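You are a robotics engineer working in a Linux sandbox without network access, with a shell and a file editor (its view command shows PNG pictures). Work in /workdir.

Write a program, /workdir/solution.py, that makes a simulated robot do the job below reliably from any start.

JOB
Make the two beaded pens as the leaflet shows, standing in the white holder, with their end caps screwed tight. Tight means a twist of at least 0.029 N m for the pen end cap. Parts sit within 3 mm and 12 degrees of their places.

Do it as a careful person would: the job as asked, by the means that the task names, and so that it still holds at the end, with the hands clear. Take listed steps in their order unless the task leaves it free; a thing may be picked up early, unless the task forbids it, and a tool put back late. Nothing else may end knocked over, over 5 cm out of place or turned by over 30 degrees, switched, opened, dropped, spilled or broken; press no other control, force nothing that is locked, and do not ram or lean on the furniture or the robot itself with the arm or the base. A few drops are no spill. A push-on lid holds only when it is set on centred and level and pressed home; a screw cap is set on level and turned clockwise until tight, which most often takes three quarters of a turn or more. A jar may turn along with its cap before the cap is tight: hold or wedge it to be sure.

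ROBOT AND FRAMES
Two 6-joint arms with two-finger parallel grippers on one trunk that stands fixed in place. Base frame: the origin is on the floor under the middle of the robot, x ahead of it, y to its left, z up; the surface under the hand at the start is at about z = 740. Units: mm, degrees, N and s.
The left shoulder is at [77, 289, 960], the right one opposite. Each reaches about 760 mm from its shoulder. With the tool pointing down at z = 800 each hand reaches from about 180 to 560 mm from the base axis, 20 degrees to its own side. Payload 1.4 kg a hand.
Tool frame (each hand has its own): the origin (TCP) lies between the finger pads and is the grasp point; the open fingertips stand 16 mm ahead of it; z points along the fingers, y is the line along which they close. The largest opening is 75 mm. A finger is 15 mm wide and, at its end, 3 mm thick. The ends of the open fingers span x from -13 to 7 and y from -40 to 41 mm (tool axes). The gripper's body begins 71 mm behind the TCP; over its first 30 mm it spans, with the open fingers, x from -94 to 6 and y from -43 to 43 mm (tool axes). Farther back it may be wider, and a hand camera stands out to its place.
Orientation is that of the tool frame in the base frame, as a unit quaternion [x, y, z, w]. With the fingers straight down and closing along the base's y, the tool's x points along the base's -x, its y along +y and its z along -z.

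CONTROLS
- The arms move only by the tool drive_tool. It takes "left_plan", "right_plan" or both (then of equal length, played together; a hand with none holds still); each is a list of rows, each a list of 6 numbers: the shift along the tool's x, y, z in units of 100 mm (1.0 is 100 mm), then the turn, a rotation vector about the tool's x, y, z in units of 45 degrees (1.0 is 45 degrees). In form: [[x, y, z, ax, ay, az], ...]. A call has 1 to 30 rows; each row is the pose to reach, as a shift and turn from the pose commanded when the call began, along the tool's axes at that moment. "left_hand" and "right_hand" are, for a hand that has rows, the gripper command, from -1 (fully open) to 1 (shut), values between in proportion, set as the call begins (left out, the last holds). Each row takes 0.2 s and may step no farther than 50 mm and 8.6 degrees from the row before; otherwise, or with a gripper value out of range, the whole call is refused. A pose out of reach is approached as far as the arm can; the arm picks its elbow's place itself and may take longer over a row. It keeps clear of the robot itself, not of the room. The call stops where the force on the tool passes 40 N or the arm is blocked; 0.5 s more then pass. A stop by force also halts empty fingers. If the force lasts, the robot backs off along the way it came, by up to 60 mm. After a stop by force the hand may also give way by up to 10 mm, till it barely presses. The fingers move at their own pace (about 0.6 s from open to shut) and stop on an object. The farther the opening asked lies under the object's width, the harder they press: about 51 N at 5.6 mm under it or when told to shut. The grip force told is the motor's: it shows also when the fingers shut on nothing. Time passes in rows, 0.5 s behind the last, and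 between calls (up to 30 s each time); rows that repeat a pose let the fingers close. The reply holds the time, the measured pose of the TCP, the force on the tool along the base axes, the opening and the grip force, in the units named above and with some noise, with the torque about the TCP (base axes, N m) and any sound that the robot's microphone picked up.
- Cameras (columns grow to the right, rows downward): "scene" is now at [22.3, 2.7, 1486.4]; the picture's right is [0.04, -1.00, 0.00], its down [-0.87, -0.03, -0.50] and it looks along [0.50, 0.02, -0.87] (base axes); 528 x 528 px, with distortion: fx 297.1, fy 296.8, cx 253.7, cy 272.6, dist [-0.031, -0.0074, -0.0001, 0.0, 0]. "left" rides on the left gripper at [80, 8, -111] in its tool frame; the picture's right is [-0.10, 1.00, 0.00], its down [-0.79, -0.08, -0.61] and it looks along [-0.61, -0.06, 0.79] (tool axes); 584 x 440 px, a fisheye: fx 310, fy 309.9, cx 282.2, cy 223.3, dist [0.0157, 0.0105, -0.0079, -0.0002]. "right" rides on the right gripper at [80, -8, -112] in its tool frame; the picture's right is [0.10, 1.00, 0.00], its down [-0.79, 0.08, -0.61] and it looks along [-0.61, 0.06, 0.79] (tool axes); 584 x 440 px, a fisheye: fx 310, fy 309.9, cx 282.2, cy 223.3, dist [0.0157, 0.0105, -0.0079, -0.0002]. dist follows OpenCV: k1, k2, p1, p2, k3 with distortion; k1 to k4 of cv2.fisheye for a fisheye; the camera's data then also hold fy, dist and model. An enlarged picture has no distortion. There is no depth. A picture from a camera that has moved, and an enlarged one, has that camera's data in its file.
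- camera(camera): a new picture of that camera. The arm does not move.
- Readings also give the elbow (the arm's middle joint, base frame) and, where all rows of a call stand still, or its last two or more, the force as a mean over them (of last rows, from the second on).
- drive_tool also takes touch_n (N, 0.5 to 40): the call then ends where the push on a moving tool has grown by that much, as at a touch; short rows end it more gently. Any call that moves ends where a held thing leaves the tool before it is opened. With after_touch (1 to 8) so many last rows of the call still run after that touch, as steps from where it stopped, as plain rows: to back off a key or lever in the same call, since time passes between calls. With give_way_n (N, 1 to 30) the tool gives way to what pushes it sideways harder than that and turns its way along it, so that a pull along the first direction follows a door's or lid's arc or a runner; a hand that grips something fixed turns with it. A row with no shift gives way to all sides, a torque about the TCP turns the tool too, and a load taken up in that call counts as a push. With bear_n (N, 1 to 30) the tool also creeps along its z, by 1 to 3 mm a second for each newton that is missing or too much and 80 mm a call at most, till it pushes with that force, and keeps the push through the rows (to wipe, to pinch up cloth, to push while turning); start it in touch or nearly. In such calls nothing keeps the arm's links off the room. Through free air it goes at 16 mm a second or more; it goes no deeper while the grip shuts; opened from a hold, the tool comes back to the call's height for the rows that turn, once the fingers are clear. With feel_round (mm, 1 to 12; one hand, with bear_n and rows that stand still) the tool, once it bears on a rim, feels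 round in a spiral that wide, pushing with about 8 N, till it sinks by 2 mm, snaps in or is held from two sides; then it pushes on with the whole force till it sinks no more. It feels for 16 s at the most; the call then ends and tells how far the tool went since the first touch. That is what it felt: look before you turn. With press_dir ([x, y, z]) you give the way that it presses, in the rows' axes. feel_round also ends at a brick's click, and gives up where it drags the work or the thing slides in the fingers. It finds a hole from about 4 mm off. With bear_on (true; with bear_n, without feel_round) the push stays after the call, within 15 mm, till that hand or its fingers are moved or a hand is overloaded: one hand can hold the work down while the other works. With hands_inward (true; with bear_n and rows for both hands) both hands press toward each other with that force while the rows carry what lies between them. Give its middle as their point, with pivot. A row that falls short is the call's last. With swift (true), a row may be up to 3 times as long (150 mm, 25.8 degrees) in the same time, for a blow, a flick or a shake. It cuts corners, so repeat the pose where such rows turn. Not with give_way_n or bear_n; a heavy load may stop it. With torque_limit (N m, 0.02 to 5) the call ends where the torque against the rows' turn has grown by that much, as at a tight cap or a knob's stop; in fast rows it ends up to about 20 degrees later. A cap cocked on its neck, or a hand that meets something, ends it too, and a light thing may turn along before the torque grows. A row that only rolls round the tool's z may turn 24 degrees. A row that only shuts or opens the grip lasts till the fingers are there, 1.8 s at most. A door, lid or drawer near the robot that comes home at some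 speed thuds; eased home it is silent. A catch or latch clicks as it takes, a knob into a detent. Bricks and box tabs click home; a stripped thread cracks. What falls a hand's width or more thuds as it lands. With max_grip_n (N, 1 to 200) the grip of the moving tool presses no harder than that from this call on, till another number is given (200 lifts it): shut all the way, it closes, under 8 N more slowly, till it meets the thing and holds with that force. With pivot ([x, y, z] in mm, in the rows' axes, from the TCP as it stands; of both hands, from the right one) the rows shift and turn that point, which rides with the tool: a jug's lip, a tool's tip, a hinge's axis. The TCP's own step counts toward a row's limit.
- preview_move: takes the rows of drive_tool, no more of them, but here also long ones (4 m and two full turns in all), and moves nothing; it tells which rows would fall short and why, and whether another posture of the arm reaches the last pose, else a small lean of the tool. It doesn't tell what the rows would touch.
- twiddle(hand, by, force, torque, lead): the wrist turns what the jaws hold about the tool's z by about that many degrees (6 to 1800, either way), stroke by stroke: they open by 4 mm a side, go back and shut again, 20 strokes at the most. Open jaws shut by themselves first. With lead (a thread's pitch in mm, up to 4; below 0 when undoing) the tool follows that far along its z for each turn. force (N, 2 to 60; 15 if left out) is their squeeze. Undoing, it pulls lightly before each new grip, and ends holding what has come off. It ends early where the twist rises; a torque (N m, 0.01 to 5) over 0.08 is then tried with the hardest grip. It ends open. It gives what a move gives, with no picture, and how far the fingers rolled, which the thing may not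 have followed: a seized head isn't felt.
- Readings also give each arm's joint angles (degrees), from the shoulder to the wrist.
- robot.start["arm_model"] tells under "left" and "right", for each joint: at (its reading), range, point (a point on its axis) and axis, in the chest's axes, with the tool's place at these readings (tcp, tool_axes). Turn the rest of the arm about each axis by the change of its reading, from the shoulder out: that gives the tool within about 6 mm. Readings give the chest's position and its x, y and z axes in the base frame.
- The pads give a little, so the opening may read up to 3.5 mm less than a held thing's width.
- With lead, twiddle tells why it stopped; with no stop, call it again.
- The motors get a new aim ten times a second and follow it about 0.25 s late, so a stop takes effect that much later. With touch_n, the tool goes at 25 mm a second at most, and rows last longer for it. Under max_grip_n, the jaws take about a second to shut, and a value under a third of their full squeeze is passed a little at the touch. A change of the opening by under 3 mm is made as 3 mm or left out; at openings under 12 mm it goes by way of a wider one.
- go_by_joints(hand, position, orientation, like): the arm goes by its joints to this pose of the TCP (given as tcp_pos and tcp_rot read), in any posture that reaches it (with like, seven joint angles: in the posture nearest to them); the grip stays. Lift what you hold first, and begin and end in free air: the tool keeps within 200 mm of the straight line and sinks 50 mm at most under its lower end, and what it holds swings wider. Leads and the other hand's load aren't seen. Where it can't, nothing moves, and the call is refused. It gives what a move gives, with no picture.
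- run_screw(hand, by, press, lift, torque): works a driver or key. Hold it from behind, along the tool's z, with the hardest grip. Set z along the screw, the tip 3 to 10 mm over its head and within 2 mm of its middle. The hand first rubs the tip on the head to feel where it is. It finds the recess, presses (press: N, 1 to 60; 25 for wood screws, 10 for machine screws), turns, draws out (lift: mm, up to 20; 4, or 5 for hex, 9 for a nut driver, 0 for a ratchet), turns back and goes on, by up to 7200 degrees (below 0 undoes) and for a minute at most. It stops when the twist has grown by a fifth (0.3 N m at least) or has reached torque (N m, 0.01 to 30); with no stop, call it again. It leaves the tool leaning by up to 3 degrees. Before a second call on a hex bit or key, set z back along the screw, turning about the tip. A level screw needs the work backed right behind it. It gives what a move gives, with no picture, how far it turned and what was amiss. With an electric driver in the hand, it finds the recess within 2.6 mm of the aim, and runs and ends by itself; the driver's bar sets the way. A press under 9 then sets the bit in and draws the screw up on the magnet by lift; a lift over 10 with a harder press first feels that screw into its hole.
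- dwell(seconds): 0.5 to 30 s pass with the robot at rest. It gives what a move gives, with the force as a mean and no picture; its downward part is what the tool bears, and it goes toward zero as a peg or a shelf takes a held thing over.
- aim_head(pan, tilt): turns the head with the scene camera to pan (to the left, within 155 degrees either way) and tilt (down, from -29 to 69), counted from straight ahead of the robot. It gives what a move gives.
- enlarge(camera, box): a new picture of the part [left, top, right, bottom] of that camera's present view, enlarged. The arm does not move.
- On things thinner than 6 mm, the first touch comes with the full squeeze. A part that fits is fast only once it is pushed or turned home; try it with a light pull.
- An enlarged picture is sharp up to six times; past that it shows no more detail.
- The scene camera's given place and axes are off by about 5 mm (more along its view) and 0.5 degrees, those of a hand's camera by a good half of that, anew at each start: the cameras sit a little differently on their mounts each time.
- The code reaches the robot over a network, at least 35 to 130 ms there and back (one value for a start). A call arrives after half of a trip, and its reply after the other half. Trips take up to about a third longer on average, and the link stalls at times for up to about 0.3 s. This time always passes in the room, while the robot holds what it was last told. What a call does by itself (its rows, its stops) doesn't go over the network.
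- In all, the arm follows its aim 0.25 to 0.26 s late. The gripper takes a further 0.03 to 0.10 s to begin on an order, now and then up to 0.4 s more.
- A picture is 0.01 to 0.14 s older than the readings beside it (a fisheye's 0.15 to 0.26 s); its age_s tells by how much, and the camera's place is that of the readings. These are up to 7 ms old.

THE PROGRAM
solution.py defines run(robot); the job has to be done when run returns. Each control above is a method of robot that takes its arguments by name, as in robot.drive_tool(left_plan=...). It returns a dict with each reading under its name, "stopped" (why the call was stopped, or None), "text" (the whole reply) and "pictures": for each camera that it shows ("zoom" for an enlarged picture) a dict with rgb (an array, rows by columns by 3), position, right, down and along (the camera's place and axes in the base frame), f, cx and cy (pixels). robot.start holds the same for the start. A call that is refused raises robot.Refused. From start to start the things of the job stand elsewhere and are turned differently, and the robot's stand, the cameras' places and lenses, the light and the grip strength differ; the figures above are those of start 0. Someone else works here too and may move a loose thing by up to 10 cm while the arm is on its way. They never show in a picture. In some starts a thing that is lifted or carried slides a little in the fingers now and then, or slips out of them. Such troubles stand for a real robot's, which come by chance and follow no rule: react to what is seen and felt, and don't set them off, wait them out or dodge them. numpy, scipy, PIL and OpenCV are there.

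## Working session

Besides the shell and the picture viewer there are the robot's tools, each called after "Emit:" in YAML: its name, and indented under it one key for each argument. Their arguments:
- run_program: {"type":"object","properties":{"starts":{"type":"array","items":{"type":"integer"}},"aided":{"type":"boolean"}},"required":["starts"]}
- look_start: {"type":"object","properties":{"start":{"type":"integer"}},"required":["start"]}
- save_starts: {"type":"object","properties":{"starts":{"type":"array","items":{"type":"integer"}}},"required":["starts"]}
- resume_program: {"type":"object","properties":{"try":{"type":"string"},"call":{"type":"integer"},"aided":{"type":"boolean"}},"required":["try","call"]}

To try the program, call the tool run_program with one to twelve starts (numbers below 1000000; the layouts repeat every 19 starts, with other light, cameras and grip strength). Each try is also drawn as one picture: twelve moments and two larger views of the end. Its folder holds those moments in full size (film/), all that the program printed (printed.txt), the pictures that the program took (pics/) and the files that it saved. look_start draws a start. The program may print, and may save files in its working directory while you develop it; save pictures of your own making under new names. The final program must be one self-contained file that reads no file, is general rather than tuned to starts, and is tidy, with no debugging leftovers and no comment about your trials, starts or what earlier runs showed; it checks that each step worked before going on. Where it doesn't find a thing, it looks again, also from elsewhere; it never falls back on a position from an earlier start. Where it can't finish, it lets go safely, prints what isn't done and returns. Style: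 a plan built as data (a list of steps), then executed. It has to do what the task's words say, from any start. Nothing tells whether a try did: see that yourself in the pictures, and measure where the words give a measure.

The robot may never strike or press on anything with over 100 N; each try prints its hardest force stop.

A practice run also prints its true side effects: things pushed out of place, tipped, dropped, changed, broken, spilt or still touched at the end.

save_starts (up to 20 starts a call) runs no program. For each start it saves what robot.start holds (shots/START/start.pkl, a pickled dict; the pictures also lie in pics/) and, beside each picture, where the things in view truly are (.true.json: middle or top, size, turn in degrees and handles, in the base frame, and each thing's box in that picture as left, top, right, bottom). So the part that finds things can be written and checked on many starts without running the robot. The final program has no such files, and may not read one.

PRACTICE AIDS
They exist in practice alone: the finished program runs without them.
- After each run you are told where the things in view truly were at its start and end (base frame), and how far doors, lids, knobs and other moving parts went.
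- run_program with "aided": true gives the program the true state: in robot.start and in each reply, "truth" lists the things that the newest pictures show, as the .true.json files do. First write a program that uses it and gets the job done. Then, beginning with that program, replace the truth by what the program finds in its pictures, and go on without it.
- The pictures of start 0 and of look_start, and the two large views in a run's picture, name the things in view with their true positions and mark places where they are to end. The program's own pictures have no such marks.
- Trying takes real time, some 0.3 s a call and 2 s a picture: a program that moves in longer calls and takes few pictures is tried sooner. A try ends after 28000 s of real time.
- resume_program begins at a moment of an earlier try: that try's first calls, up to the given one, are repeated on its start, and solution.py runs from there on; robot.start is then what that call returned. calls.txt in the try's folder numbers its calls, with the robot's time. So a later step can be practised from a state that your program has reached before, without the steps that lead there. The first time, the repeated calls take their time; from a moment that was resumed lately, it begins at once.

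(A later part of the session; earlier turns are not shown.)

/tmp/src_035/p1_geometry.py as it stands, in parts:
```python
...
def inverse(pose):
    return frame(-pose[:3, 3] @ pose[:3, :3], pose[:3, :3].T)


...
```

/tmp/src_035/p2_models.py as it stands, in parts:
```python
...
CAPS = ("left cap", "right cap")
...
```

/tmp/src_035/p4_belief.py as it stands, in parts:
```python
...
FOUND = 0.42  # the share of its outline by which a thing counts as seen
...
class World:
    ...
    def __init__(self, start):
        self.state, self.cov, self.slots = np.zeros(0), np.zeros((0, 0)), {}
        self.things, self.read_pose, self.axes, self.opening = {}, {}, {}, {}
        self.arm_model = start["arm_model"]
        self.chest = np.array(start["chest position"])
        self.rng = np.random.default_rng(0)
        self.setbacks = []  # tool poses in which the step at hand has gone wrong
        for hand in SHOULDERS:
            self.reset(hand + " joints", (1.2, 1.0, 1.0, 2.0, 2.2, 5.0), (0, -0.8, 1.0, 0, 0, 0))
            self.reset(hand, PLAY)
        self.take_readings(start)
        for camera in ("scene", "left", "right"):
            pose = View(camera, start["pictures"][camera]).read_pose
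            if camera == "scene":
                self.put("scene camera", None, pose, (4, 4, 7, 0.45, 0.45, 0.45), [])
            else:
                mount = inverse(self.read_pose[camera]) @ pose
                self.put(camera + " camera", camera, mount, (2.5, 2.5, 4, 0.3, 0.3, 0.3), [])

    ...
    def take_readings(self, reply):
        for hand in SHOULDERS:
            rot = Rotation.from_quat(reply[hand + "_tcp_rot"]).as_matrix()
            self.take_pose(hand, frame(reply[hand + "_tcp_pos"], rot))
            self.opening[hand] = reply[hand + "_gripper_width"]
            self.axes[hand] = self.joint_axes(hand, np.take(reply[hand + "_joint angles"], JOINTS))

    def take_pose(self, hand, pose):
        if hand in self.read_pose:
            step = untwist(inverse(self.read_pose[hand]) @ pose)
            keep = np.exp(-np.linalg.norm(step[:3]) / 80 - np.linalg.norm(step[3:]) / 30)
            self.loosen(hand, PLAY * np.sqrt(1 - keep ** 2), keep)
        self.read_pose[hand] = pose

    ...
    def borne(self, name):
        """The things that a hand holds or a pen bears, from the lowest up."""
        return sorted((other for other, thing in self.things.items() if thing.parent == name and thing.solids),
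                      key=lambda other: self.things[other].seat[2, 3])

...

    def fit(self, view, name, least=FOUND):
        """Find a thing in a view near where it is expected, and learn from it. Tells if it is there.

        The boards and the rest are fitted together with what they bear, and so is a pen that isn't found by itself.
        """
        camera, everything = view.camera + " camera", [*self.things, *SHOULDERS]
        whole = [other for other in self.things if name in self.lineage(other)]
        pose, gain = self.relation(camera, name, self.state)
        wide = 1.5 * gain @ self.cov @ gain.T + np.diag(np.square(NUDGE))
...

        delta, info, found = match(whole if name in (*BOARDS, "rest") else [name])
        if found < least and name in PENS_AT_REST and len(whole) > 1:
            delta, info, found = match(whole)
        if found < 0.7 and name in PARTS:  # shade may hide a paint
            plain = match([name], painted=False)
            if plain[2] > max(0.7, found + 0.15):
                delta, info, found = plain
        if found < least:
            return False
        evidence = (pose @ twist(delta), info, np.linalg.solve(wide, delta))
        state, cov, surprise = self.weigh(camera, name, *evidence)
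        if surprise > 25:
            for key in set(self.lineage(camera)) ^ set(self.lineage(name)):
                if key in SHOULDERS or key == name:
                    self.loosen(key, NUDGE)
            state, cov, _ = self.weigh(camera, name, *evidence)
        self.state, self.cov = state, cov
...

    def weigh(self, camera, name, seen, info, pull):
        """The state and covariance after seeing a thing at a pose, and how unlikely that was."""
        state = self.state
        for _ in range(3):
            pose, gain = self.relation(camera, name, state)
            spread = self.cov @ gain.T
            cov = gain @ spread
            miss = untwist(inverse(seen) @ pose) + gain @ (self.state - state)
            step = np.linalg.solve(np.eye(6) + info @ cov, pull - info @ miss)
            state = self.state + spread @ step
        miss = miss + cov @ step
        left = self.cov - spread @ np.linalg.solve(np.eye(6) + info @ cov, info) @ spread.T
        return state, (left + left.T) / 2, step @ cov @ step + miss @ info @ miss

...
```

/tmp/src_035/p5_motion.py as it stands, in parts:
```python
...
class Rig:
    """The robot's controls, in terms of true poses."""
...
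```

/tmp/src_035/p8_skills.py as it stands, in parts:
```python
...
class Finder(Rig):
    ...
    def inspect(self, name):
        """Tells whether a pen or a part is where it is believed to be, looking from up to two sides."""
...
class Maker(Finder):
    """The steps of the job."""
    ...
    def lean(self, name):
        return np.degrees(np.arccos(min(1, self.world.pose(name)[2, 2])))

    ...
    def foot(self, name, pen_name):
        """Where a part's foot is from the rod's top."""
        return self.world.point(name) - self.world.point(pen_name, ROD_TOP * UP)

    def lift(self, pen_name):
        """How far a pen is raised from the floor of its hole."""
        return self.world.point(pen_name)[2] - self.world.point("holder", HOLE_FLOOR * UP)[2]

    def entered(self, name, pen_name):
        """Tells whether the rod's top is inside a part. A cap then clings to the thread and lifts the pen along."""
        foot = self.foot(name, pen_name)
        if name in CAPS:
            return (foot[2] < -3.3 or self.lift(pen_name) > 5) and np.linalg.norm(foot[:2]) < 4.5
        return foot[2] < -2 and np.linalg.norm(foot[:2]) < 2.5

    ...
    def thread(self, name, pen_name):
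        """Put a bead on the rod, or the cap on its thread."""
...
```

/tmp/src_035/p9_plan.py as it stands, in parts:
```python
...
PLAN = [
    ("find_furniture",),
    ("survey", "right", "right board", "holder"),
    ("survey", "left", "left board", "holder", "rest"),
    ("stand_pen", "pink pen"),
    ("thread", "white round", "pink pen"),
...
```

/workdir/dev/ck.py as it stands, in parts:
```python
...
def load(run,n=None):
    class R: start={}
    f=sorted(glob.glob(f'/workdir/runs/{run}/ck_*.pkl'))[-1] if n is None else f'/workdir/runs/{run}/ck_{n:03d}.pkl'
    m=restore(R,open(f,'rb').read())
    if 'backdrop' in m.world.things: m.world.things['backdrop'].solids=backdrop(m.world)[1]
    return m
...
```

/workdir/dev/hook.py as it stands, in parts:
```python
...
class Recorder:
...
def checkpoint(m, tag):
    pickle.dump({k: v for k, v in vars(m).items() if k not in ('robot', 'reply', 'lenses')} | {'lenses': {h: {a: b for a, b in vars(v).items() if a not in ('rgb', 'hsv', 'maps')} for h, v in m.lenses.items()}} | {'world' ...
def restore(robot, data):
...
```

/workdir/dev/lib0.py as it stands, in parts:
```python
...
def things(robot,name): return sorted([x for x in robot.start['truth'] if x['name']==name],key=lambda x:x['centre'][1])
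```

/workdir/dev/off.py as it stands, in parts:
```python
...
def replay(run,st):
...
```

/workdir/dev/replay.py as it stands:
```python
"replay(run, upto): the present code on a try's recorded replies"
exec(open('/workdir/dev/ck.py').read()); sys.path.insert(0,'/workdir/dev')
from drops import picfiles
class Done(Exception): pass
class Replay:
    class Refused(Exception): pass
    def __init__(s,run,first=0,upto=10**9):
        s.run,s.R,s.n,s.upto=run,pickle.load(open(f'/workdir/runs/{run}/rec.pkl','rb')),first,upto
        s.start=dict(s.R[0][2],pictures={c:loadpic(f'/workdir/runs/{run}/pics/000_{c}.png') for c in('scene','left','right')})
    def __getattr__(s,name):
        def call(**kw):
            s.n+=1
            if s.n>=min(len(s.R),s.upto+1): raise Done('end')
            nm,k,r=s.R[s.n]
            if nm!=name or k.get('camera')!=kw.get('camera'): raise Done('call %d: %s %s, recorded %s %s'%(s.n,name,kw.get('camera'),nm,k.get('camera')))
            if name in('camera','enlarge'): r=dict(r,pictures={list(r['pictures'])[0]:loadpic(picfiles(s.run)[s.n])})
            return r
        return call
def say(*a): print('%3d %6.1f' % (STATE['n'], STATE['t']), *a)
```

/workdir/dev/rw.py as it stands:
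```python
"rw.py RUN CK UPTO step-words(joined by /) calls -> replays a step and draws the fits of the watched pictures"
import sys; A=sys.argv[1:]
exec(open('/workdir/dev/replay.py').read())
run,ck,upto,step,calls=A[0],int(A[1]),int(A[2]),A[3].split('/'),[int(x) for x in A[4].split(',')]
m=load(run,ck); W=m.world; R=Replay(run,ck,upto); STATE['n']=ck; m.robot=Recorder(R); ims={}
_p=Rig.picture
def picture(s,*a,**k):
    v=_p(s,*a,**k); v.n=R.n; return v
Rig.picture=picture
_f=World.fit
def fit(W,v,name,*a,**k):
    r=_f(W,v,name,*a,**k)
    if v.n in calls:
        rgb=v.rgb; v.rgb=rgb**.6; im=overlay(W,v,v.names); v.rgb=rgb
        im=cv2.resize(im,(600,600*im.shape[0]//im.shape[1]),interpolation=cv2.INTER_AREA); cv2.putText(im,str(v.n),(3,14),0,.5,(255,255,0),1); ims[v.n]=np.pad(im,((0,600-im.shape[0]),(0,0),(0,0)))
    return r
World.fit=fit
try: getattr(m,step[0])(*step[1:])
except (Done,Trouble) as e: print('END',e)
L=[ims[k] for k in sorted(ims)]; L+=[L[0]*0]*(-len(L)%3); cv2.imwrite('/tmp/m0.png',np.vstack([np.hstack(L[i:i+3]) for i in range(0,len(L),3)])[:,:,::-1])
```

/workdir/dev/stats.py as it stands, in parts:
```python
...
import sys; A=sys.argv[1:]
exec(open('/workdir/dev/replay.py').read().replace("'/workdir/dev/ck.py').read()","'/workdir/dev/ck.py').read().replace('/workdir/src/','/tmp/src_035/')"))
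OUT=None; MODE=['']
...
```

```bash
cd /workdir; ps aux | grep stats.py | head; ls -la /tmp/st_*; tail -n 3 /tmp/s1.txt /tmp/s2.txt
```

```text
agent    12460  0.0  0.0   4324  2660 ?        S    11:29   0:00 grep stats.py
-rw-r--r-- 1 agent agent 42725 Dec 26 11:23 /tmp/st_035_start132.txt
-rw-r--r-- 1 agent agent 36432 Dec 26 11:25 /tmp/st_035_start133.txt
-rw-r--r-- 1 agent agent 38329 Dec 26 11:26 /tmp/st_035_start134.txt
-rw-r--r-- 1 agent agent 38813 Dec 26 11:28 /tmp/st_035_start135.txt
-rw-r--r-- 1 agent agent 34703 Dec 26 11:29 /tmp/st_035_start136.txt
-rw-r--r-- 1 agent agent 45373 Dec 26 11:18 /tmp/st_035_start137.txt
-rw-r--r-- 1 agent agent 25409 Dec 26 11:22 /tmp/st_035_start138.txt
-rw-r--r-- 1 agent agent  2006 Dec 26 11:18 /tmp/st_035_start139.txt
-rw-r--r-- 1 agent agent 33396 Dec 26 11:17 /tmp/st_035_start140.txt
-rw-r--r-- 1 agent agent 41003 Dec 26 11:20 /tmp/st_035_start141.txt
-rw-r--r-- 1 agent agent 40491 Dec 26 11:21 /tmp/st_035_start142.txt
-rw-r--r-- 1 agent agent 41267 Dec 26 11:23 /tmp/st_035_start143.txt
==> /tmp/s1.txt <==

==> /tmp/s2.txt <==
Both pens are made.
Both pens are made.
Both pens are made.
```

```bash
cat /tmp/bash_jobs.1000/80f3d14c6f3b/stdout | cut -c1-170
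```

```text
035_start133 503 WATCH right_cap right [-0.6 -2.7 13.8] [0.5 0.4 0.9]
035_start135 69 WATCH white_round left [ 0.7  1.6 14.8] [-0.9  0.6  0.5]
035_start135 193 WATCH left_cap left [ 0.3  0.8 14.4] [ 0.5 -0.6  1.3]
035_start135 521 WATCH right_cap right [ 1.5 -1.2 15.3] [0.5 0.5 1.2]
035_start136 536 WATCH right_cap right [-1.1 -2.6 14.7] [0.4 1.8 1.4]
035_start137 200 WATCH left_cap left [ 5.  -2.6 12.7] [-0.9  1.2  0.9]
035_start137 556 WATCH right_cap right [ 0.6  1.2 15. ] [0.7 0.4 1.6]
035_start138 103 WATCH beige_faceted right [-5.1 -0.7 15.7] [ 2.4  3.1 -2.4]
/tmp/st_035_start139.txt 38 END call 39: drive_tool None, recorded camera right
035_start140 494 WATCH orange_faceted left [-20.7   6.8 -26.2] [-1.3  2.3 -2.2]
035_start140 511 WATCH orange_faceted left [-2.6  7.   6.2] [-0.3  1.7 -1.4]
035_start142 539 WATCH right_cap right [ 0.3 -1.4 11.2] [ 0.2 -1.4 -0. ]
035_start143 210 WATCH left_cap left [ 1.6  1.1 15.3] [ 3.4 -2.7 -2.5]
035_start143 437 WATCH purple_round right [ 1.2 -2.2 13.7] [0.2 0.2 1.1]
035_start143 563 WATCH right_cap right [-0.  -1.3 16.6] [0.4 0.  1. ]
4331 [ 0.4    1.9    6.07  18.309] [ 0.9    6.    27.04  97.128]
035_start138 156 - left beige_faceted 1 0.64 36.5 116.3 thread/see/look [ 2.5 4. -5.8 -2.3 2.2 -4. ]
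035_start137 209 - right left_cap 1 0.57 25.8 71.7 watch/watch/watch [ 5.1 3.2 2.9 0.1 -0.2 -0.1]
035_start137 209 - left pink_pen 1 0.86 22.3 56.9 watch/watch/watch [ 3.3 2.8 5.5 -0.2 0.1 -0. ]
035_start140 494 V right left 1 0.43 22.2 37.9 thread/bring/watch [ 9.3 -6.5 1.5 0.1 0.8 -0.9]
035_start140 494 - right orange_faceted 1 0.59 19.2 31.8 watch/watch/watch [-8.8 -6.1 -6.6 -0.2 -1.2 1.3]
035_start140 511 - right orange_faceted 1 0.76 16.5 27.5 watch/watch/watch [-7.8 -1.6 -7.4 -0.1 -1.7 0.8]
035_start137 214 - right left_cap 1 0.49 16.1 36.2 watch/watch/watch [ 4.7 1.9 4. -0.1 -0.1 -0.1]
035_start137 226 - left pink_pen 1 0.5 14.9 103.2 watch/watch/watch [ 2. 3.3 2.2 -0.1 -0.5 1.1]
035_start143 210 V left left_cap 1 0.62 14.9 151.4 thread/bring/watch [-1.7 -0.4 -3.2 -0.1 -1.1 0. ]
035_start137 204 - right left_cap 1 0.62 14.2 33.9 watch/watch/watch [ 1. 1.2 5.3 -0. -0.1 -0.1]
035_start137 200 V right left_cap 1 0.67 13.7 26.7 thread/bring/watch [ 5.9 0.3 -4.1 -0. -1.1 0. ]
035_start137 214 - right pink_round 1 0.95 12.9 26.1 watch/watch/watch [-4. 4.6 -4.5 -0.3 0.3 0.1]
035_start137 226 - right left_cap 1 0.44 11.6 22.3 watch/watch/watch [-4.6 -3.8 -2.5 -0.1 0.9 0.3]
035_start140 511 V right left 1 0.62 11.3 18.8 thread/bring/watch [ 7.7 -1.9 -0.4 -0. 0.7 -0.4]
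035_start137 230 - right left_cap 1 0.49 10.8 21.7 watch/watch/watch [-4.1 -3.1 -2.4 0.3 0.6 0.3]
035_start140 457 V right orange_faceted 1 0.95 10.7 21.5 thread/bring/watch [-1.5 -0. -5.4 0.1 -1.6 -0.1]
035_start141 537 - left right_cap 1 0.84 10.7 25.2 watch/watch/watch [-1.9 0.9 -4.2 0. -0.8 -0.1]
035_start137 493 - left teal_pen 1 0.87 10.6 35.3 watch/watch/watch [-1.6 1.4 -1. -1.1 -1.7 0.1]
035_start135 355 - scene teal_pen 1 0.86 9.9 15.2 stand_pen/hang/look [ 26.5 -0.8 -1.7 0.4 -12. -0. ]
035_start140 457 - right orange_faceted 1 0.93 9.2 15.6 watch/watch/watch [-1.1 -0.3 -7.1 0.2 -1.7 -0. ]
035_start134 23 - left rest 1 0.83 9.0 14.1 take_pen/see/look [-2.3 5.5 7.6 1.7 0.9 -0.9]
035_start137 556 V right right_cap 1 0.93 8.6 103.6 thread/bring/watch [ 0.9 0. 2.7 -0. 0.3 -0. ]
035_start137 200 - right left_cap 1 0.64 8.4 14.1 watch/watch/watch [ 5.6 1.6 -5. -0.4 -0.8 -0.3]
035_start133 23 - left rest 1 0.74 8.1 12.1 take_pen/see/look [-1.7 4. 5.9 2.3 0.5 -1. ]
035_start137 220 - left left_cap 1 0.81 8.1 53.7 watch/watch/watch [ 0.9 -0.2 2.8 0. 0.7 -0. ]
035_start137 531 - left teal_pen 1 0.85 8.1 46.5 watch/watch/watch [ 0.7 -1.2 0.2 1. 1. 0.1]
035_start143 210 V right left_cap 1 0.55 7.7 15.6 thread/bring/watch [ 5.1 0.4 0.6 -0.1 -1. 0. ]
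035_start137 214 - left pink_pen 1 0.59 7.6 20.6 watch/watch/watch [ 0.6 2.8 2.8 -0.2 0.1 -0.1]
035_start142 27 - left pink_pen 1 0.87 7.6 16.6 close_in/see/look [ 1.9 1.1 -3.8 -0.4 0. -0.1]
035_start134 16 - left left_board 1 0.84 7.4 11.1 survey/see/look [ -1.7 -20.3 -5.5 -5.4 2.3 0.1]
035_start133 119 - left yellow_flower 1 0.96 7.3 57.2 take_part/pick/look [ 1.2 2.5 -0.1 0.2 -0.1 0.2]
035_start132 443 V left blue_star 1 0.77 7.2 14.3 thread/bring/watch [-3.3 0.7 -3.1 -0.1 -1.5 -0.2]
035_start138 35 - left pink_pen 1 0.97 7.0 21.6 take_pen/see/look [-0.2 -0. -3.3 0. -0.1 0. ]
035_start137 214 - left left_cap 1 0.87 6.8 20.4 watch/watch/watch [-2.4 -1.5 -1.8 0. -0.1 0. ]
035_start140 494 V left teal_pen 1 0.82 6.7 12.5 thread/bring/watch [ 6.7 0.3 1.8 -0. -0.6 -0.2]
035_start140 87 - right right_board 1 0.88 6.5 11.7 pick/see/look [ 2. -0.7 -5.7 -0.8 -0.6 -0.5]
035_start136 179 - left pink_round 1 0.79 6.4 16.6 watch/watch/watch [-2.4 2.3 -1.1 -0.1 0.3 -0. ]
035_start137 559 - left right_cap 1 0.91 6.3 16.8 watch/watch/watch [-1.9 0.3 2.7 -0.2 0.8 0. ]
035_start140 494 - right teal_pen 1 0.9 6.3 10.4 watch/watch/watch [-3.7 -1.4 -3.8 1. -1.3 0.1]
035_start140 494 V right teal_pen 1 0.9 6.3 10.4 thread/bring/watch [-3.7 -1.4 -3.8 1. -1.3 0.1]
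fingers [0.43  0.591 0.705 0.8  ]
```

```bash
cd /workdir; grep -h "^200 \|^204 \|^209 \|^214 " /tmp/st_035_start137.txt | cut -c1-130; echo; grep -h "^210 \|^21[3-9] " /tmp/st_035_start143.txt | cut -c1-130;  awk '/== thread left cap/{p=1} /== tighten/{p=0} p' runs/035_start137/log.txt | grep "WATCHED\|==" ; ls runs/035_start137/ck_* runs/035_start143/ck_* | head -30 | tr '\n' ' '; python3 dev/rw.py 035_start137 181 231 "thread/left cap/pink pen" 199,200,203,208,213,225 | tail -1
```

```text
200 FIT - right pink_round 1 0.94 m2 0.4 s 0.5 watch/watch/watch [-1.5 -0.4 -0.6  0.2 -0.1  2.1]
200 FIT - right pink_pen 1 0.94 m2 0.1 s 0.2 watch/watch/watch [-0.5 -0.8 -0.  -0.3  0.2 -0. ]
200 FIT - right left_cap 1 0.64 m2 8.4 s 14.1 watch/watch/watch [ 5.6  1.6 -5.  -0.4 -0.8 -0.3]
200 FIT - left pink_pen 1 0.95 m2 1.0 s 2.4 watch/watch/watch [ 1.9  1.4  0.5  0.2 -0.3  0. ]
200 FIT - left left_cap 1 0.86 m2 0.1 s 1.0 watch/watch/watch [ 0.2  0.2 -0.2  0.   0.1 -0. ]
200 FIT V right pink_round 1 0.94 m2 0.4 s 0.5 thread/bring/watch [-1.5 -0.4 -0.6  0.2 -0.1  2.1]
200 FIT V right pink_pen 1 0.94 m2 0.1 s 0.2 thread/bring/watch [-0.5 -0.8 -0.  -0.3  0.2 -0. ]
200 FIT V right left 1 0.89 m2 1.2 s 1.2 thread/bring/watch [-1.  -1.1  1.3  0.5  0.4  0.4]
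200 FIT V right left_cap 1 0.67 m2 13.7 s 26.7 thread/bring/watch [ 5.9  0.3 -4.1 -0.  -1.1  0. ]
200 FIT V left pink_pen 1 0.92 m2 0.6 s 1.1 thread/bring/watch [ 1.6 -0.9  0.5 -0.2 -0.   0.1]
200 FIT V left left_cap 1 0.86 m2 0.2 s 0.3 thread/bring/watch [ 0.4 -0.2  0.4  0.1  0.2 -0. ]
200 WATCH left_cap left [ 5.  -2.6 12.7] [-0.9  1.2  0.9]
204 FIT - right pink_round 1 0.95 m2 0.1 s 0.0 watch/watch/watch [-0.3 -0.2  0.1  0.1 -0.1 -0.6]
204 FIT - right pink_pen 1 0.96 m2 0.0 s 0.5 watch/watch/watch [-0.  -0.   0.2 -0.  -0.  -0. ]
204 FIT - right left_cap 1 0.62 m2 14.2 s 33.9 watch/watch/watch [ 1.   1.2  5.3 -0.  -0.1 -0.1]
204 FIT - left pink_pen 1 0.97 m2 4.0 s 10.0 watch/watch/watch [ 1.3  1.1  2.4 -0.1  0.1 -0. ]
204 FIT - left left_cap 1 0.82 m2 4.0 s 12.5 watch/watch/watch [-1.5 -0.8 -1.8  0.1  0.2  0. ]
209 FIT - right pink_round 1 0.99 m2 5.3 s 13.8 watch/watch/watch [-2.4  1.8 -4.5  0.3 -0.1  0.1]
209 FIT - right pink_pen 1 0.96 m2 0.0 s 0.2 watch/watch/watch [-0.  -0.   0.1 -0.  -0.  -0. ]
209 FIT - right left_cap 1 0.57 m2 25.8 s 71.7 watch/watch/watch [ 5.1  3.2  2.9  0.1 -0.2 -0.1]
209 FIT - left pink_pen 1 0.86 m2 22.3 s 56.9 watch/watch/watch [ 3.3  2.8  5.5 -0.2  0.1 -0. ]
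209 FIT - left left_cap 1 0.87 m2 3.9 s 10.6 watch/watch/watch [-1.9 -1.2 -1.3  0.1  0.1  0. ]
214 FIT - right pink_round 1 0.95 m2 12.9 s 26.1 watch/watch/watch [-4.   4.6 -4.5 -0.3  0.3  0.1]
214 FIT - right pink_pen 1 0.96 m2 1.1 s 3.8 watch/watch/watch [-0.7 -1.3 -0.3  0.  -0.   0. ]
214 FIT - right left_cap 1 0.49 m2 16.1 s 36.2 watch/watch/watch [ 4.7  1.9  4.  -0.1 -0.1 -0.1]
214 FIT - left pink_pen 1 0.59 m2 7.6 s 20.6 watch/watch/watch [ 0.6  2.8  2.8 -0.2  0.1 -0.1]
214 FIT - left left_cap 1 0.87 m2 6.8 s 20.4 watch/watch/watch [-2.4 -1.5 -1.8  0.  -0.1  0. ]

210 FIT - right pink_round 1 0.98 m2 0.1 s 0.1 watch/watch/watch [-0.7 -0.7  0.2  0.2 -0.2 -0.1]
210 FIT - right pink_pen 1 0.93 m2 0.6 s 2.3 watch/watch/watch [-1.8  0.6  0.1  0.2  0.2  0.1]
210 FIT - right left_cap 0 0.35 m2 8.5 s 0.0 watch/watch/watch [ 6.1  2.3  3.6  0.1 -0.1 -0.3]
210 FIT - left pink_pen 1 0.91 m2 2.1 s 3.2 watch/watch/watch [ 2.9  3.4 -0.7  0.8 -0.8 -0. ]
210 FIT - left left_cap 1 0.91 m2 0.3 s 0.3 watch/watch/watch [-0.9  0.   0.2 -0.  -0.7  0. ]
210 FIT - right left 1 0.82 m2 2.0 s 3.3 watch/watch/watch [-1.5 -0.3  2.1  0.1  0.4  0.5]
210 FIT V right pink_round 1 0.98 m2 0.1 s 0.1 thread/bring/watch [-0.7 -0.7  0.2  0.2 -0.2 -0.1]
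210 FIT V right pink_pen 1 0.93 m2 0.6 s 2.3 thread/bring/watch [-1.8  0.6  0.1  0.2  0.2  0.1]
210 FIT V right left 1 0.85 m2 1.4 s 1.6 thread/bring/watch [-1.5 -0.9  1.4  0.4  0.5  0.5]
210 FIT V right left_cap 1 0.55 m2 7.7 s 15.6 thread/bring/watch [ 5.1  0.4  0.6 -0.1 -1.   0. ]
210 FIT V left pink_pen 1 0.93 m2 4.9 s 9.4 thread/bring/watch [ 3.9  3.3 -0.   0.8 -0.9 -0.1]
210 FIT V left left_cap 1 0.62 m2 14.9 s 151.4 thread/bring/watch [-1.7 -0.4 -3.2 -0.1 -1.1  0. ]
210 WATCH left_cap left [ 1.6  1.1 15.3] [ 3.4 -2.7 -2.5]
213 FIT - right pink_round 1 1.00 m2 0.1 s 0.1 watch/watch/watch [-0.3 -0.3  0.   0.1  0.  -0.1]
213 FIT - right pink_pen 1 0.94 m2 0.0 s 0.6 watch/watch/watch [ 0.  -0.   0.2 -0.  -0.  -0. ]
213 FIT - right left_cap 0 0.00 m2 1.8 s 0.0 watch/watch/watch [-1.  -0.8  1.7  0.2  1.2 -0. ]
213 FIT - left pink_pen 1 0.97 m2 0.0 s 0.0 watch/watch/watch [-0. -0.  0. -0. -0. -0.]
213 FIT - left left_cap 1 0.97 m2 0.2 s 2.0 watch/watch/watch [-0.5  0.   0.4  0.  -0.4  0. ]
213 FIT - right left 1 0.69 m2 0.5 s 1.0 watch/watch/watch [-0.6 -0.1 -0.4 -0.2 -0.2  0. ]
216 FIT - right pink_round 1 1.00 m2 0.0 s 0.0 watch/watch/watch [-0.2 -0.2  0.   0.1  0.   0.3]
216 FIT - right pink_pen 1 0.90 m2 0.7 s 15.6 watch/watch/watch [-0.  -0.1 -0.7  0.1  0.   0. ]
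216 FIT - right left_cap 0 0.00 m2 0.0 s 0.0 watch/watch/watch [0. 0. 0. 0. 0. 0.]
216 FIT - left pink_pen 1 0.83 m2 0.1 s 0.4 watch/watch/watch [-0.2  0.1 -0.1  0.   0.  -0. ]
216 FIT - left left_cap 1 0.97 m2 0.1 s 0.6 watch/watch/watch [-0.4  0.   0.2  0.  -0.1  0. ]
216 FIT - right left 1 0.66 m2 1.2 s 12.1 watch/watch/watch [ 0.3 -0.6  0.9  0.  -0.   0.3]
185  242.5 == thread left cap pink pen
185  242.5 == bring left cap pink pen
185  242.5 == take_part left cap pink pen
185  242.5 == pick left left cap
185  242.5 == park right
192  256.4 == seize left left cap
200  269.3 WATCHED [ 4.96 -2.62 12.73] lean 0.7 lift 0.3
200  269.3 == enter left left cap pink pen
204  273.0 WATCHED [-1.35  1.03  6.52] lean 0.4 lift 0.5
209  277.0 WATCHED [-0.95  0.21  4.35] lean 0.9 lift -3.0
214  280.7 WATCHED [ 0.85 -3.71  7.2 ] lean 2.0 lift -7.2
217  283.1 WATCHED [6.6  3.34 1.01] lean 1.7 lift -10.7
220  285.7 WATCHED [ 7.85  2.78 13.34] lean 1.1 lift -9.0
226  291.8 WATCHED [-10.45   0.32  -0.55] lean 2.1 lift -5.0
230  295.5 WATCHED [-5.25 -2.01  4.37] lean 2.8 lift -5.0
234  298.4 WATCHED [0.76 1.19 2.29] lean 3.2 lift -4.8
238  301.4 WATCHED [-0.21  0.27 -4.43] lean 2.9 lift -3.9
241  305.2 == release left cap pink pen
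242  306.2 == land left cap pink pen
244  307.4 == thread left cap pink pen
244  307.4 == park left
251  326.1 == seize right pink pen
266  345.8 == seize left left cap
274  358.8 == seize left left cap
279  367.5 == seize left left cap
284  377.2 == seize left left cap
292  390.4 == seize left left cap
297  399.2 == seize left left cap
302  408.1 == seize left left cap
307  417.0 == seize left left cap
312  426.8 == seize left left cap
317  437.1 == seize left left cap
322  447.0 == seize left left cap
327  456.5 == seize left left cap
332  466.4 == seize left left cap
337  476.6 == seize left left cap
342  486.7 == seize left left cap
347  496.4 == seize left left cap
352  506.9 == seize left left cap
357  518.3 == seize left left cap
364  526.1 == seize left left cap
370  531.8 == seize left left cap
377  538.4 == stand_pen teal pen
377  538.4 == take_pen teal pen
377  538.4 == park left
388  558.6 == seize right teal pen
391  562.0 == hang teal pen
391  562.0 == park left
412  590.8 == land teal pen holder
414  591.9 == thread purple round teal pen
414  591.9 == bring purple round teal pen
414  591.9 == take_part purple round teal pen
414  591.9 == pick right purple round
414  591.9 == park left
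421  605.3 == seize right purple round
429  619.1 WATCHED [ 1.02 -3.13 16.45] lean 0.3 lift -0.1
429  619.1 == enter right purple round teal pen
434  623.5 WATCHED [-0.84  0.62  2.35] lean 0.6 lift -0.1
438  626.5 WATCHED [-0.49  0.46 -3.95] lean 0.5 lift -0.1
439  628.6 == release purple round teal pen
440  629.6 == land purple round teal pen
442  630.8 == thread blue star teal pen
442  630.8 == bring blue star teal pen
442  630.8 == take_part blue star teal pen
442  630.8 == pick right blue star
442  630.8 == park left
451  646.5 == seize right blue star
459  660.5 WATCHED [ 1.16 -1.29 15.64] lean 0.8 lift -0.0
459  660.5 == enter right blue star teal pen
462  662.8 WATCHED [0.13 0.1  3.26] lean 1.0 lift -0.0
465  664.8 WATCHED [ 0.09  0.78 -4.75] lean 0.9 lift -0.0
466  667.0 == release blue star teal pen
467  668.0 == land blue star teal pen
469  669.1 == thread orange faceted teal pen
469  669.1 == bring orange faceted teal pen
469  669.1 == take_part orange faceted teal pen
469  669.1 == pick left orange faceted
469  669.1 == park right
476  682.6 == seize left orange faceted
484  696.8 WATCHED [ 0.37  1.28 17.9 ] lean 0.5 lift -0.0
484  696.8 == enter left orange faceted teal pen
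489  701.0 WATCHED [-0.84 -0.28  2.96] lean 0.6 lift -0.0
493  704.2 WATCHED [-1.11  1.41  2.28] lean 0.5 lift -0.3
496  706.2 WATCHED [-0.56  0.    2.06] lean 0.7 lift -0.1
498  706.2 WATCHED [-0.58 -0.02  2.64] lean 0.7 lift -0.5
501  709.0 WATCHED [ 0.39 -0.83 -4.11] lean 0.6 lift -0.3
502  711.2 == release orange faceted teal pen
503  712.2 == land orange faceted teal pen
505  713.4 == thread green round teal pen
505  713.4 == bring green round teal pen
505  713.4 == take_part green round teal pen
505  713.4 == pick left green round
505  713.4 == park right
514  730.5 == seize left green round
522  745.5 WATCHED [ 2.27  3.88 16.2 ] lean 0.5 lift -0.3
522  745.5 == enter left green round teal pen
525  747.6 WATCHED [-0.93 -0.29  7.21] lean 0.4 lift -0.6
528  749.2 WATCHED [-0.65 -0.29  6.33] lean 0.5 lift -0.6
531  751.4 WATCHED [ 2.59 -3.61 -4.66] lean 0.4 lift -0.6
535  754.7 WATCHED [-0.76 -0.55 -7.34] lean 0.2 lift 0.1
536  756.9 == release green round teal pen
537  757.9 == land green round teal pen
539  759.1 == thread right cap teal pen
539  759.1 == bring right cap teal pen
539  759.1 == take_part right cap teal pen
539  759.1 == pick right right cap
539  759.1 == park left
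548  775.2 == seize right right cap
556  788.7 WATCHED [ 0.56  1.22 15.04] lean 1.4 lift 0.2
556  788.7 == enter right right cap teal pen
559  791.0 WATCHED [-2.8  -0.86  5.04] lean 2.2 lift -0.7
562  792.6 WATCHED [-1.33 -0.33  5.79] lean 1.1 lift -0.6
569  798.1 WATCHED [-0.58  0.6   3.5 ] lean 1.4 lift 0.4
573  801.4 WATCHED [-0.77 -0.92 -3.05] lean 0.8 lift -0.9
577  804.2 WATCHED [-0.77 -0.85 -3.06] lean 0.8 lift -1.0
580  807.2 WATCHED [-0.72 -0.66 -3.  ] lean 0.9 lift 10.3
583  811.9 == release right cap teal pen
584  812.9 == land right cap teal pen
584  812.9 == land teal pen holder
runs/035_start137/ck_009.pkl runs/035_start137/ck_013.pkl runs/035_start137/ck_020.pkl runs/035_start137/ck_063.pkl runs/035_start137/ck_088.pkl runs/035_start137/ck_126.pkl runs/035_start137/ck_156.pkl runs/035_start137/ck_185.pkl runs/035_start137/ck_244.pkl runs/035_start137/ck_377.pkl runs/035_start137/ck_414.pkl runs/035_start137/ck_442.pkl runs/035_start137/ck_469.pkl runs/035_start137/ck_505.pkl runs/035_start137/ck_539.pkl runs/035_start137/ck_586.pkl runs/035_start137/ck_776.pkl runs/035_start137/ck_778.pkl runs/035_start143/ck_009.pkl runs/035_start143/ck_013.pkl runs/035_start143/ck_020.pkl runs/035_start143/ck_058.pkl runs/035_start143/ck_096.pkl runs/035_start143/ck_124.pkl runs/035_start143/ck_157.pkl runs/035_start143/ck_192.pkl runs/035_start143/ck_226.pkl runs/035_start143/ck_373.pkl runs/035_start143/ck_418.pkl runs/035_start143/ck_447.pkl Traceback (most recent call last):
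  File "/workdir/dev/rw.py", line 5, in <module>
    m=load(run,ck); W=m.world; R=Replay(run,ck,upto); STATE['n']=ck; m.robot=Recorder(R); ims={}
  File "<string>", line 10, in load
FileNotFoundError: [Errno 2] No such file or directory: '/workdir/runs/035_start137/ck_181.pkl'
```

```bash
cd /workdir; python3 dev/rw.py 035_start137 185 231 "thread/left cap/pink pen" 199,200,203,208,213,216 | tail -1; cp /tmp/m0.png /tmp/m1.png; python3 dev/rw.py 035_start143 192 220 "thread/left cap/pink pen" 209,212,215 | tail -1; python3 - <<'E'
import cv2,numpy as np
cv2.imwrite('/tmp/m0.png',np.vstack([cv2.imread('/tmp/m1.png'),cv2.imread('/tmp/m0.png')]))
E
```

```text
END end
END end
```

View /tmp/m0.png

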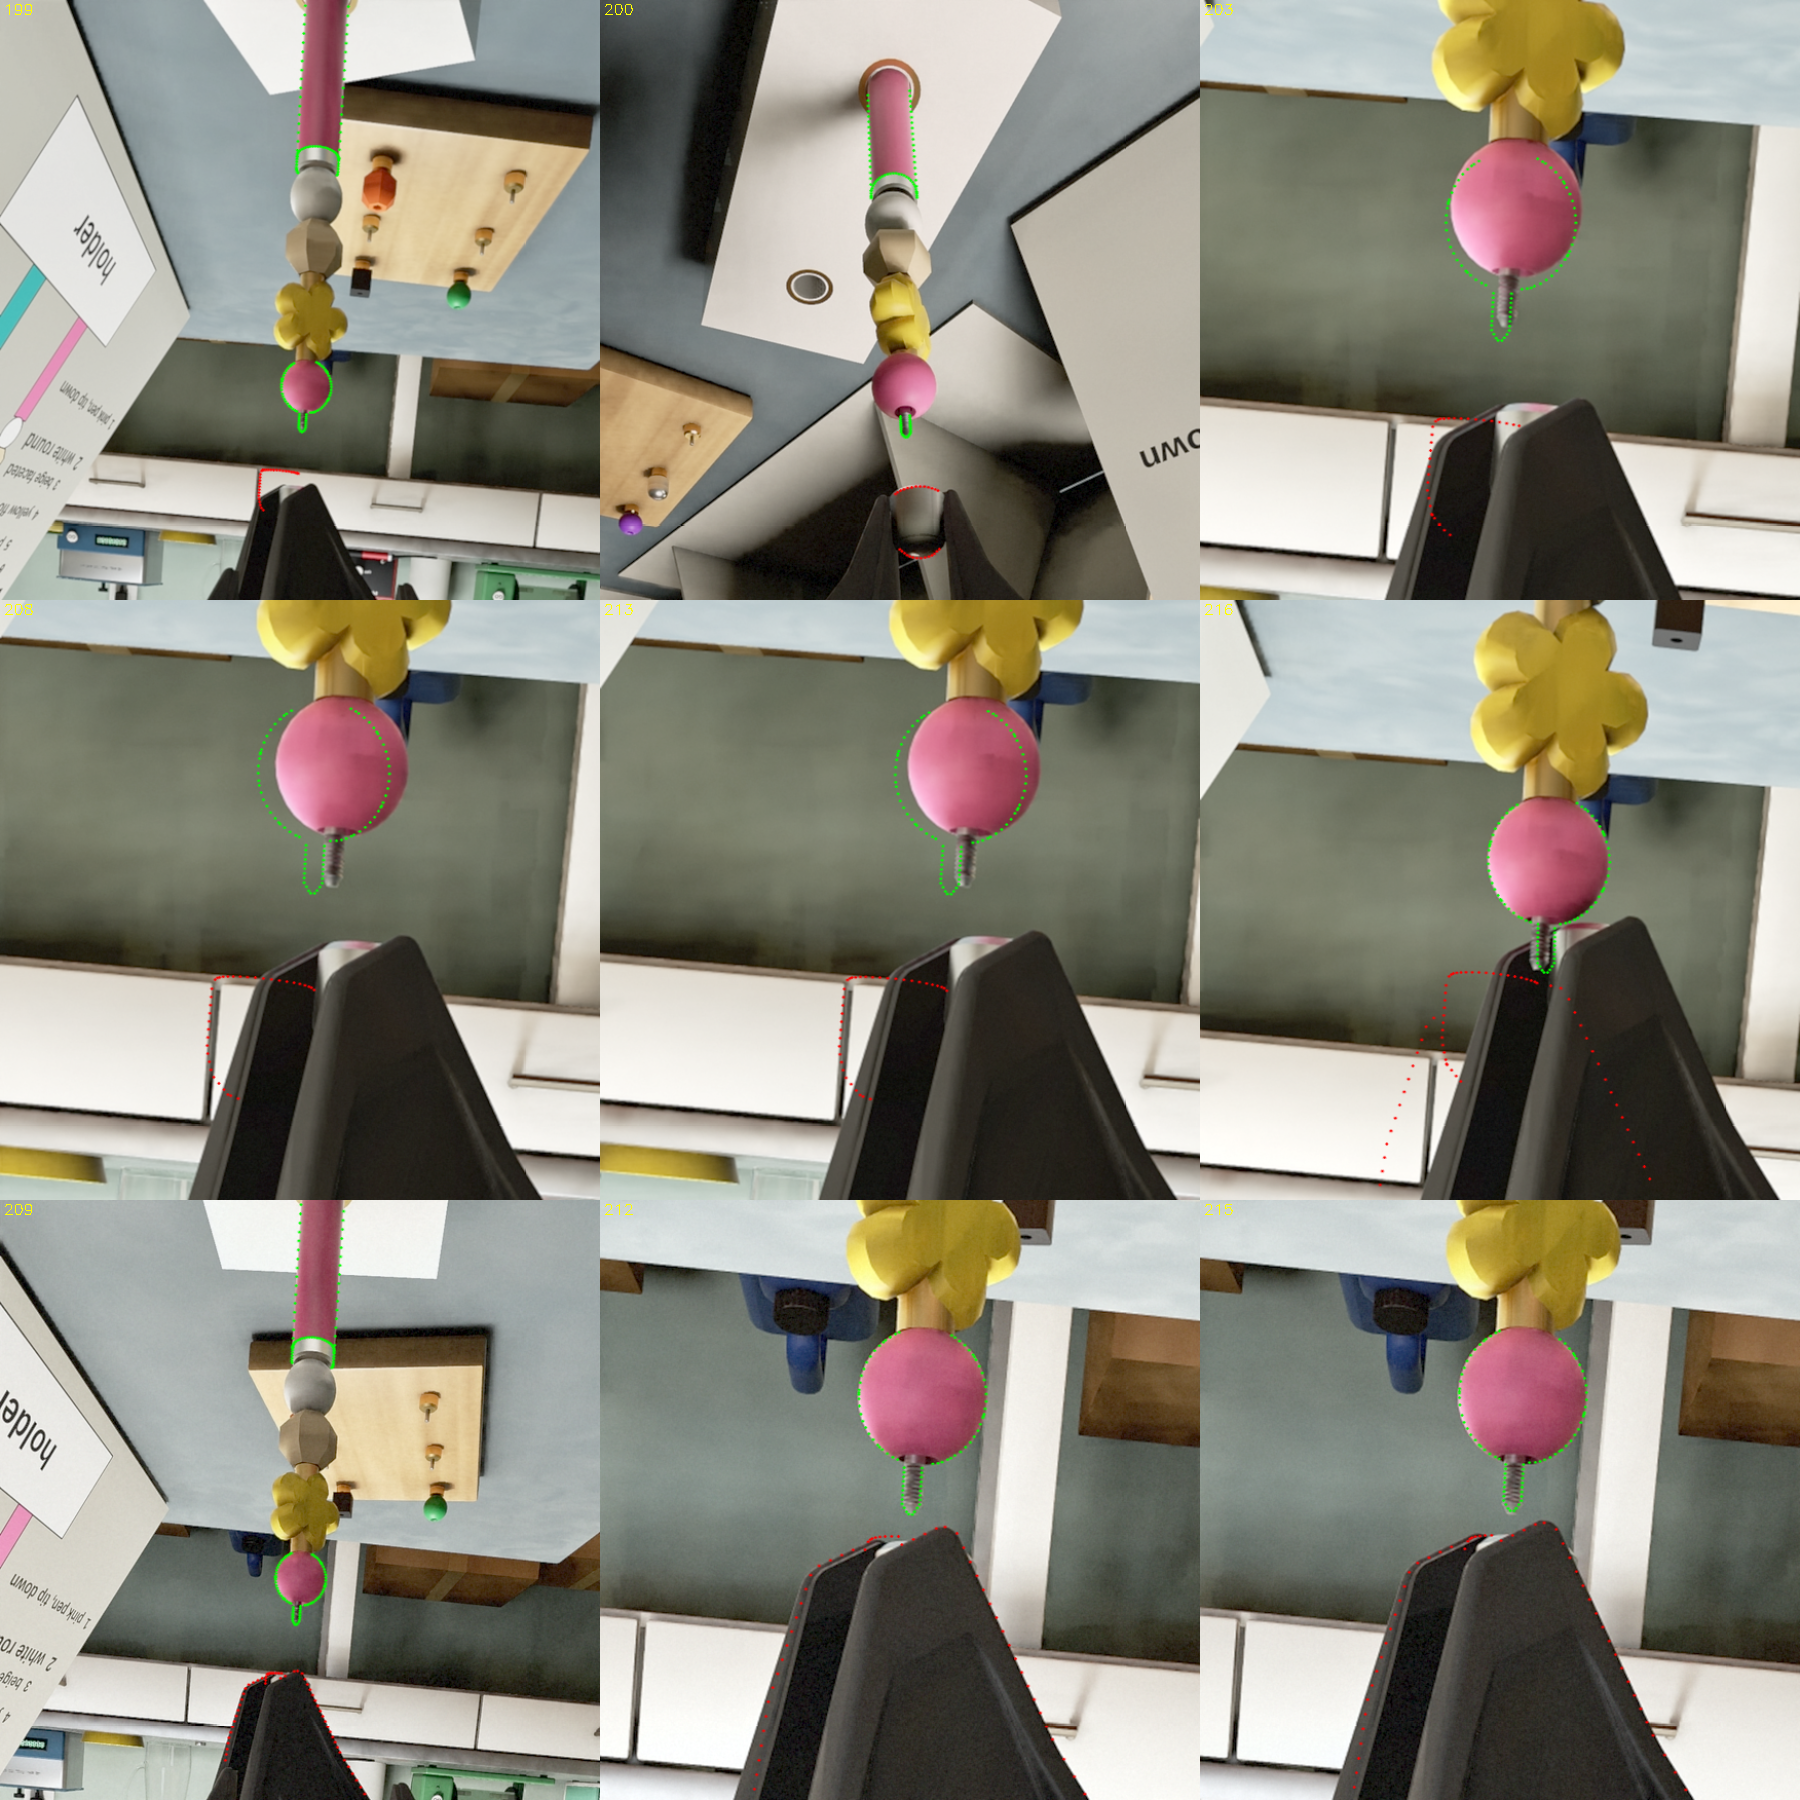

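```bash
cd /workdir; cat > /tmp/an2.py <<'E'
exec(open('/tmp/an.py').read().split("ok=[")[0].replace("if np.abs(d).max()>0.8","if 0"))
for r in rows:
    if r[5] and r[6]<0.42+min(r[7]/30,0.4): print(*r)
E
python3 /tmp/an2.py | cut -c1-150
cat > dev/variants.py <<'E'
"variants.py RUN... : replay the thread steps; variants of watch run beside the recorded one"
import sys; A=sys.argv[1:]
exec(open('/workdir/dev/replay.py').read().replace("'/workdir/dev/ck.py').read()","'/workdir/dev/ck.py').read().replace('/workdir/src/','/tmp/src_035/')"))
def say(*a): pass
def checkpoint(*a): pass
import inspect
src=inspect.getsource(World) if 0 else open('/tmp/src_035/p4_belief.py').read()
import textwrap
f=textwrap.dedent(src[src.index('    def fit('):src.index('    def weigh(')]).replace('def fit(','def fit2(').replace('if found < least:\n        return False','if found < max(least, FOUND + min(delta @ np.linalg.solve(wide, delta) / 30, 0.4)):\n        return False')
assert '/ 30' in f; exec(f)
COP={}; MAIN=[None]; DEPTH=[0]
for nm in('take_readings','take_pose','loosen','shake','doubt'):
    def mk(f):
        def g(W,*a,**k):
            if W is MAIN[0] and not DEPTH[0]:
                for C in COP.values(): f(C,*a,**k)
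            DEPTH[0]+=1
            try: return f(W,*a,**k)
            finally: DEPTH[0]-=1
        return g
    setattr(World,nm,mk(getattr(World,nm)))
VIEWS=[]; _p=Rig.picture
def picture(s,*a,**k):
    v=_p(s,*a,**k); VIEWS.append(v); return v
Rig.picture=picture
exec(open('/workdir/dev/variants_def.py').read())
_wt=Maker.watch
def watch(s,name,pen,low=-20,high=20):
    W=s.world; hand=W.things[name].parent
    if low==-110: COP.clear(); COP.update({k:copy.deepcopy(W) for k in VAR}); MAIN[0]=W
    VIEWS.clear(); DEPTH[0]+=1
    try: _wt(s,name,pen,low,high)
    finally: DEPTH[0]-=1
    out={'old':np.r_[s.foot(name,pen),s.lift(pen),s.lean(name)]}; ent=s.entered(name,pen); oks={}
    for k,C in COP.items():
        for v in VIEWS[:2]: C.take_pose(v.camera,v.read_pose@inverse(C.things[v.camera+' camera'].seat))
        oks[k]=VAR[k](C,VIEWS[:2],name,pen,hand,low==-110); s.world=C; out[k]=np.r_[s.foot(name,pen),s.lift(pen),s.lean(name)]; s.world=W
    RES.append((RUN,STATE['n'],name,ent,low==-110,out,oks))
Maker.watch=watch
for RUN in A:
    RES=[]; cks=[int(l.split()[0]) for l in open(f'/workdir/runs/{RUN}/log.txt') if 'CHECKPOINT' in l]
    for k,step in enumerate(PLAN[:len(cks)]):
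        if step[0]!='thread': continue
        m=load(RUN,cks[k-1]); STATE['n']=cks[k-1]; m.robot=Recorder(Replay(RUN,cks[k-1])); REC.clear(); COP.clear()
        try: m.thread(*step[1:])
        except (Done,Trouble) as e: print(RUN,step,e,flush=True)
    pickle.dump(RES,open('/tmp/va_%s.pkl'%RUN,'wb'))
E
cat > dev/variants_def.py <<'E'
def common(C,views,name,pen,hand,part,own_first=False):
    marks=[pen]+C.borne(pen)[-1:]; ok=[]
    if own_first: ok.append(fit2(C,views[1],name))
    if name in CAPS: fit2(C,views[0],marks[-1])
    ok.append(any(fit2(C,views[0],m) for m in marks)); ok.append(fit2(C,views[0],hand))
    if part or not ok[-1]: ok.append(fit2(C,views[0],name))
    ok.append(any(fit2(C,views[1],m) for m in marks))
    if not own_first: ok.append(fit2(C,views[1],name))
    return ''.join('+' if o else '-' for o in ok)
VAR={'both':lambda C,v,n,p,h,first: common(C,v,n,p,h,True),
     'fing':lambda C,v,n,p,h,first: common(C,v,n,p,h,False),
     'own1':lambda C,v,n,p,h,first: common(C,v,n,p,h,True,True)}
E
export OMP_NUM_THREADS=1 OPENBLAS_NUM_THREADS=1
(nohup python3 dev/variants.py 035_start{138,132,133,134,135,136} > /tmp/s1.txt 2>&1 &) ; (nohup python3 dev/variants.py 035_start{140,137,139,141,142,143} > /tmp/s2.txt 2>&1 &); sleep 60; cat /tmp/s1.txt /tmp/s2.txt
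```

```text
/tmp/st_035_start139.txt 38 END call 39: drive_tool None, recorded camera right
035_start134 85 - right right 1 0.45 1.0 8.1 pick/see/look [ 0.8 -0.2 -0.2 -0. -0.1 0.1]
035_start137 11 - right right 1 0.46 2.1 3.4 survey/see/look [-2.8 -3. -2.5 0.1 -0.1 0.1]
035_start137 200 - right left_cap 1 0.64 8.4 14.1 watch/watch/watch [ 5.6 1.6 -5. -0.4 -0.8 -0.3]
035_start137 200 V right left_cap 1 0.67 13.7 26.7 thread/bring/watch [ 5.9 0.3 -4.1 -0. -1.1 0. ]
035_start137 204 - right left_cap 1 0.62 14.2 33.9 watch/watch/watch [ 1. 1.2 5.3 -0. -0.1 -0.1]
035_start137 209 - right left_cap 1 0.57 25.8 71.7 watch/watch/watch [ 5.1 3.2 2.9 0.1 -0.2 -0.1]
035_start137 214 - right left_cap 1 0.49 16.1 36.2 watch/watch/watch [ 4.7 1.9 4. -0.1 -0.1 -0.1]
035_start137 214 - left pink_pen 1 0.59 7.6 20.6 watch/watch/watch [ 0.6 2.8 2.8 -0.2 0.1 -0.1]
035_start137 226 - right left_cap 1 0.44 11.6 22.3 watch/watch/watch [-4.6 -3.8 -2.5 -0.1 0.9 0.3]
035_start137 226 - left pink_pen 1 0.5 14.9 103.2 watch/watch/watch [ 2. 3.3 2.2 -0.1 -0.5 1.1]
035_start137 230 - right left_cap 1 0.49 10.8 21.7 watch/watch/watch [-4.1 -3.1 -2.4 0.3 0.6 0.3]
035_start138 156 - left beige_faceted 1 0.64 36.5 116.3 thread/see/look [ 2.5 4. -5.8 -2.3 2.2 -4. ]
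035_start140 494 - right orange_faceted 1 0.59 19.2 31.8 watch/watch/watch [-8.8 -6.1 -6.6 -0.2 -1.2 1.3]
035_start140 494 V right left 1 0.43 22.2 37.9 thread/bring/watch [ 9.3 -6.5 1.5 0.1 0.8 -0.9]
035_start140 511 - right orange_faceted 1 0.76 16.5 27.5 watch/watch/watch [-7.8 -1.6 -7.4 -0.1 -1.7 0.8]
035_start140 511 V right left 1 0.62 11.3 18.8 thread/bring/watch [ 7.7 -1.9 -0.4 -0. 0.7 -0.4]
035_start143 113 V left right 1 0.46 3.4 5.8 thread/bring/watch [ 3.1 1.3 1.7 -0.4 0. 0. ]
035_start143 210 V right left_cap 1 0.55 7.7 15.6 thread/bring/watch [ 5.1 0.4 0.6 -0.1 -1. 0. ]
035_start143 210 V left left_cap 1 0.62 14.9 151.4 thread/bring/watch [-1.7 -0.4 -3.2 -0.1 -1.1 0. ]
035_start143 549 - right right 1 0.42 0.4 2.1 pick/see/look [ 0.4 -0.2 -0.2 -0.1 0. 0. ]
035_start138 ('thread', 'yellow flower', 'pink pen') the yellow flower is not where it was
035_start138 ('thread', 'pink round', 'pink pen') the left arm is held up
```

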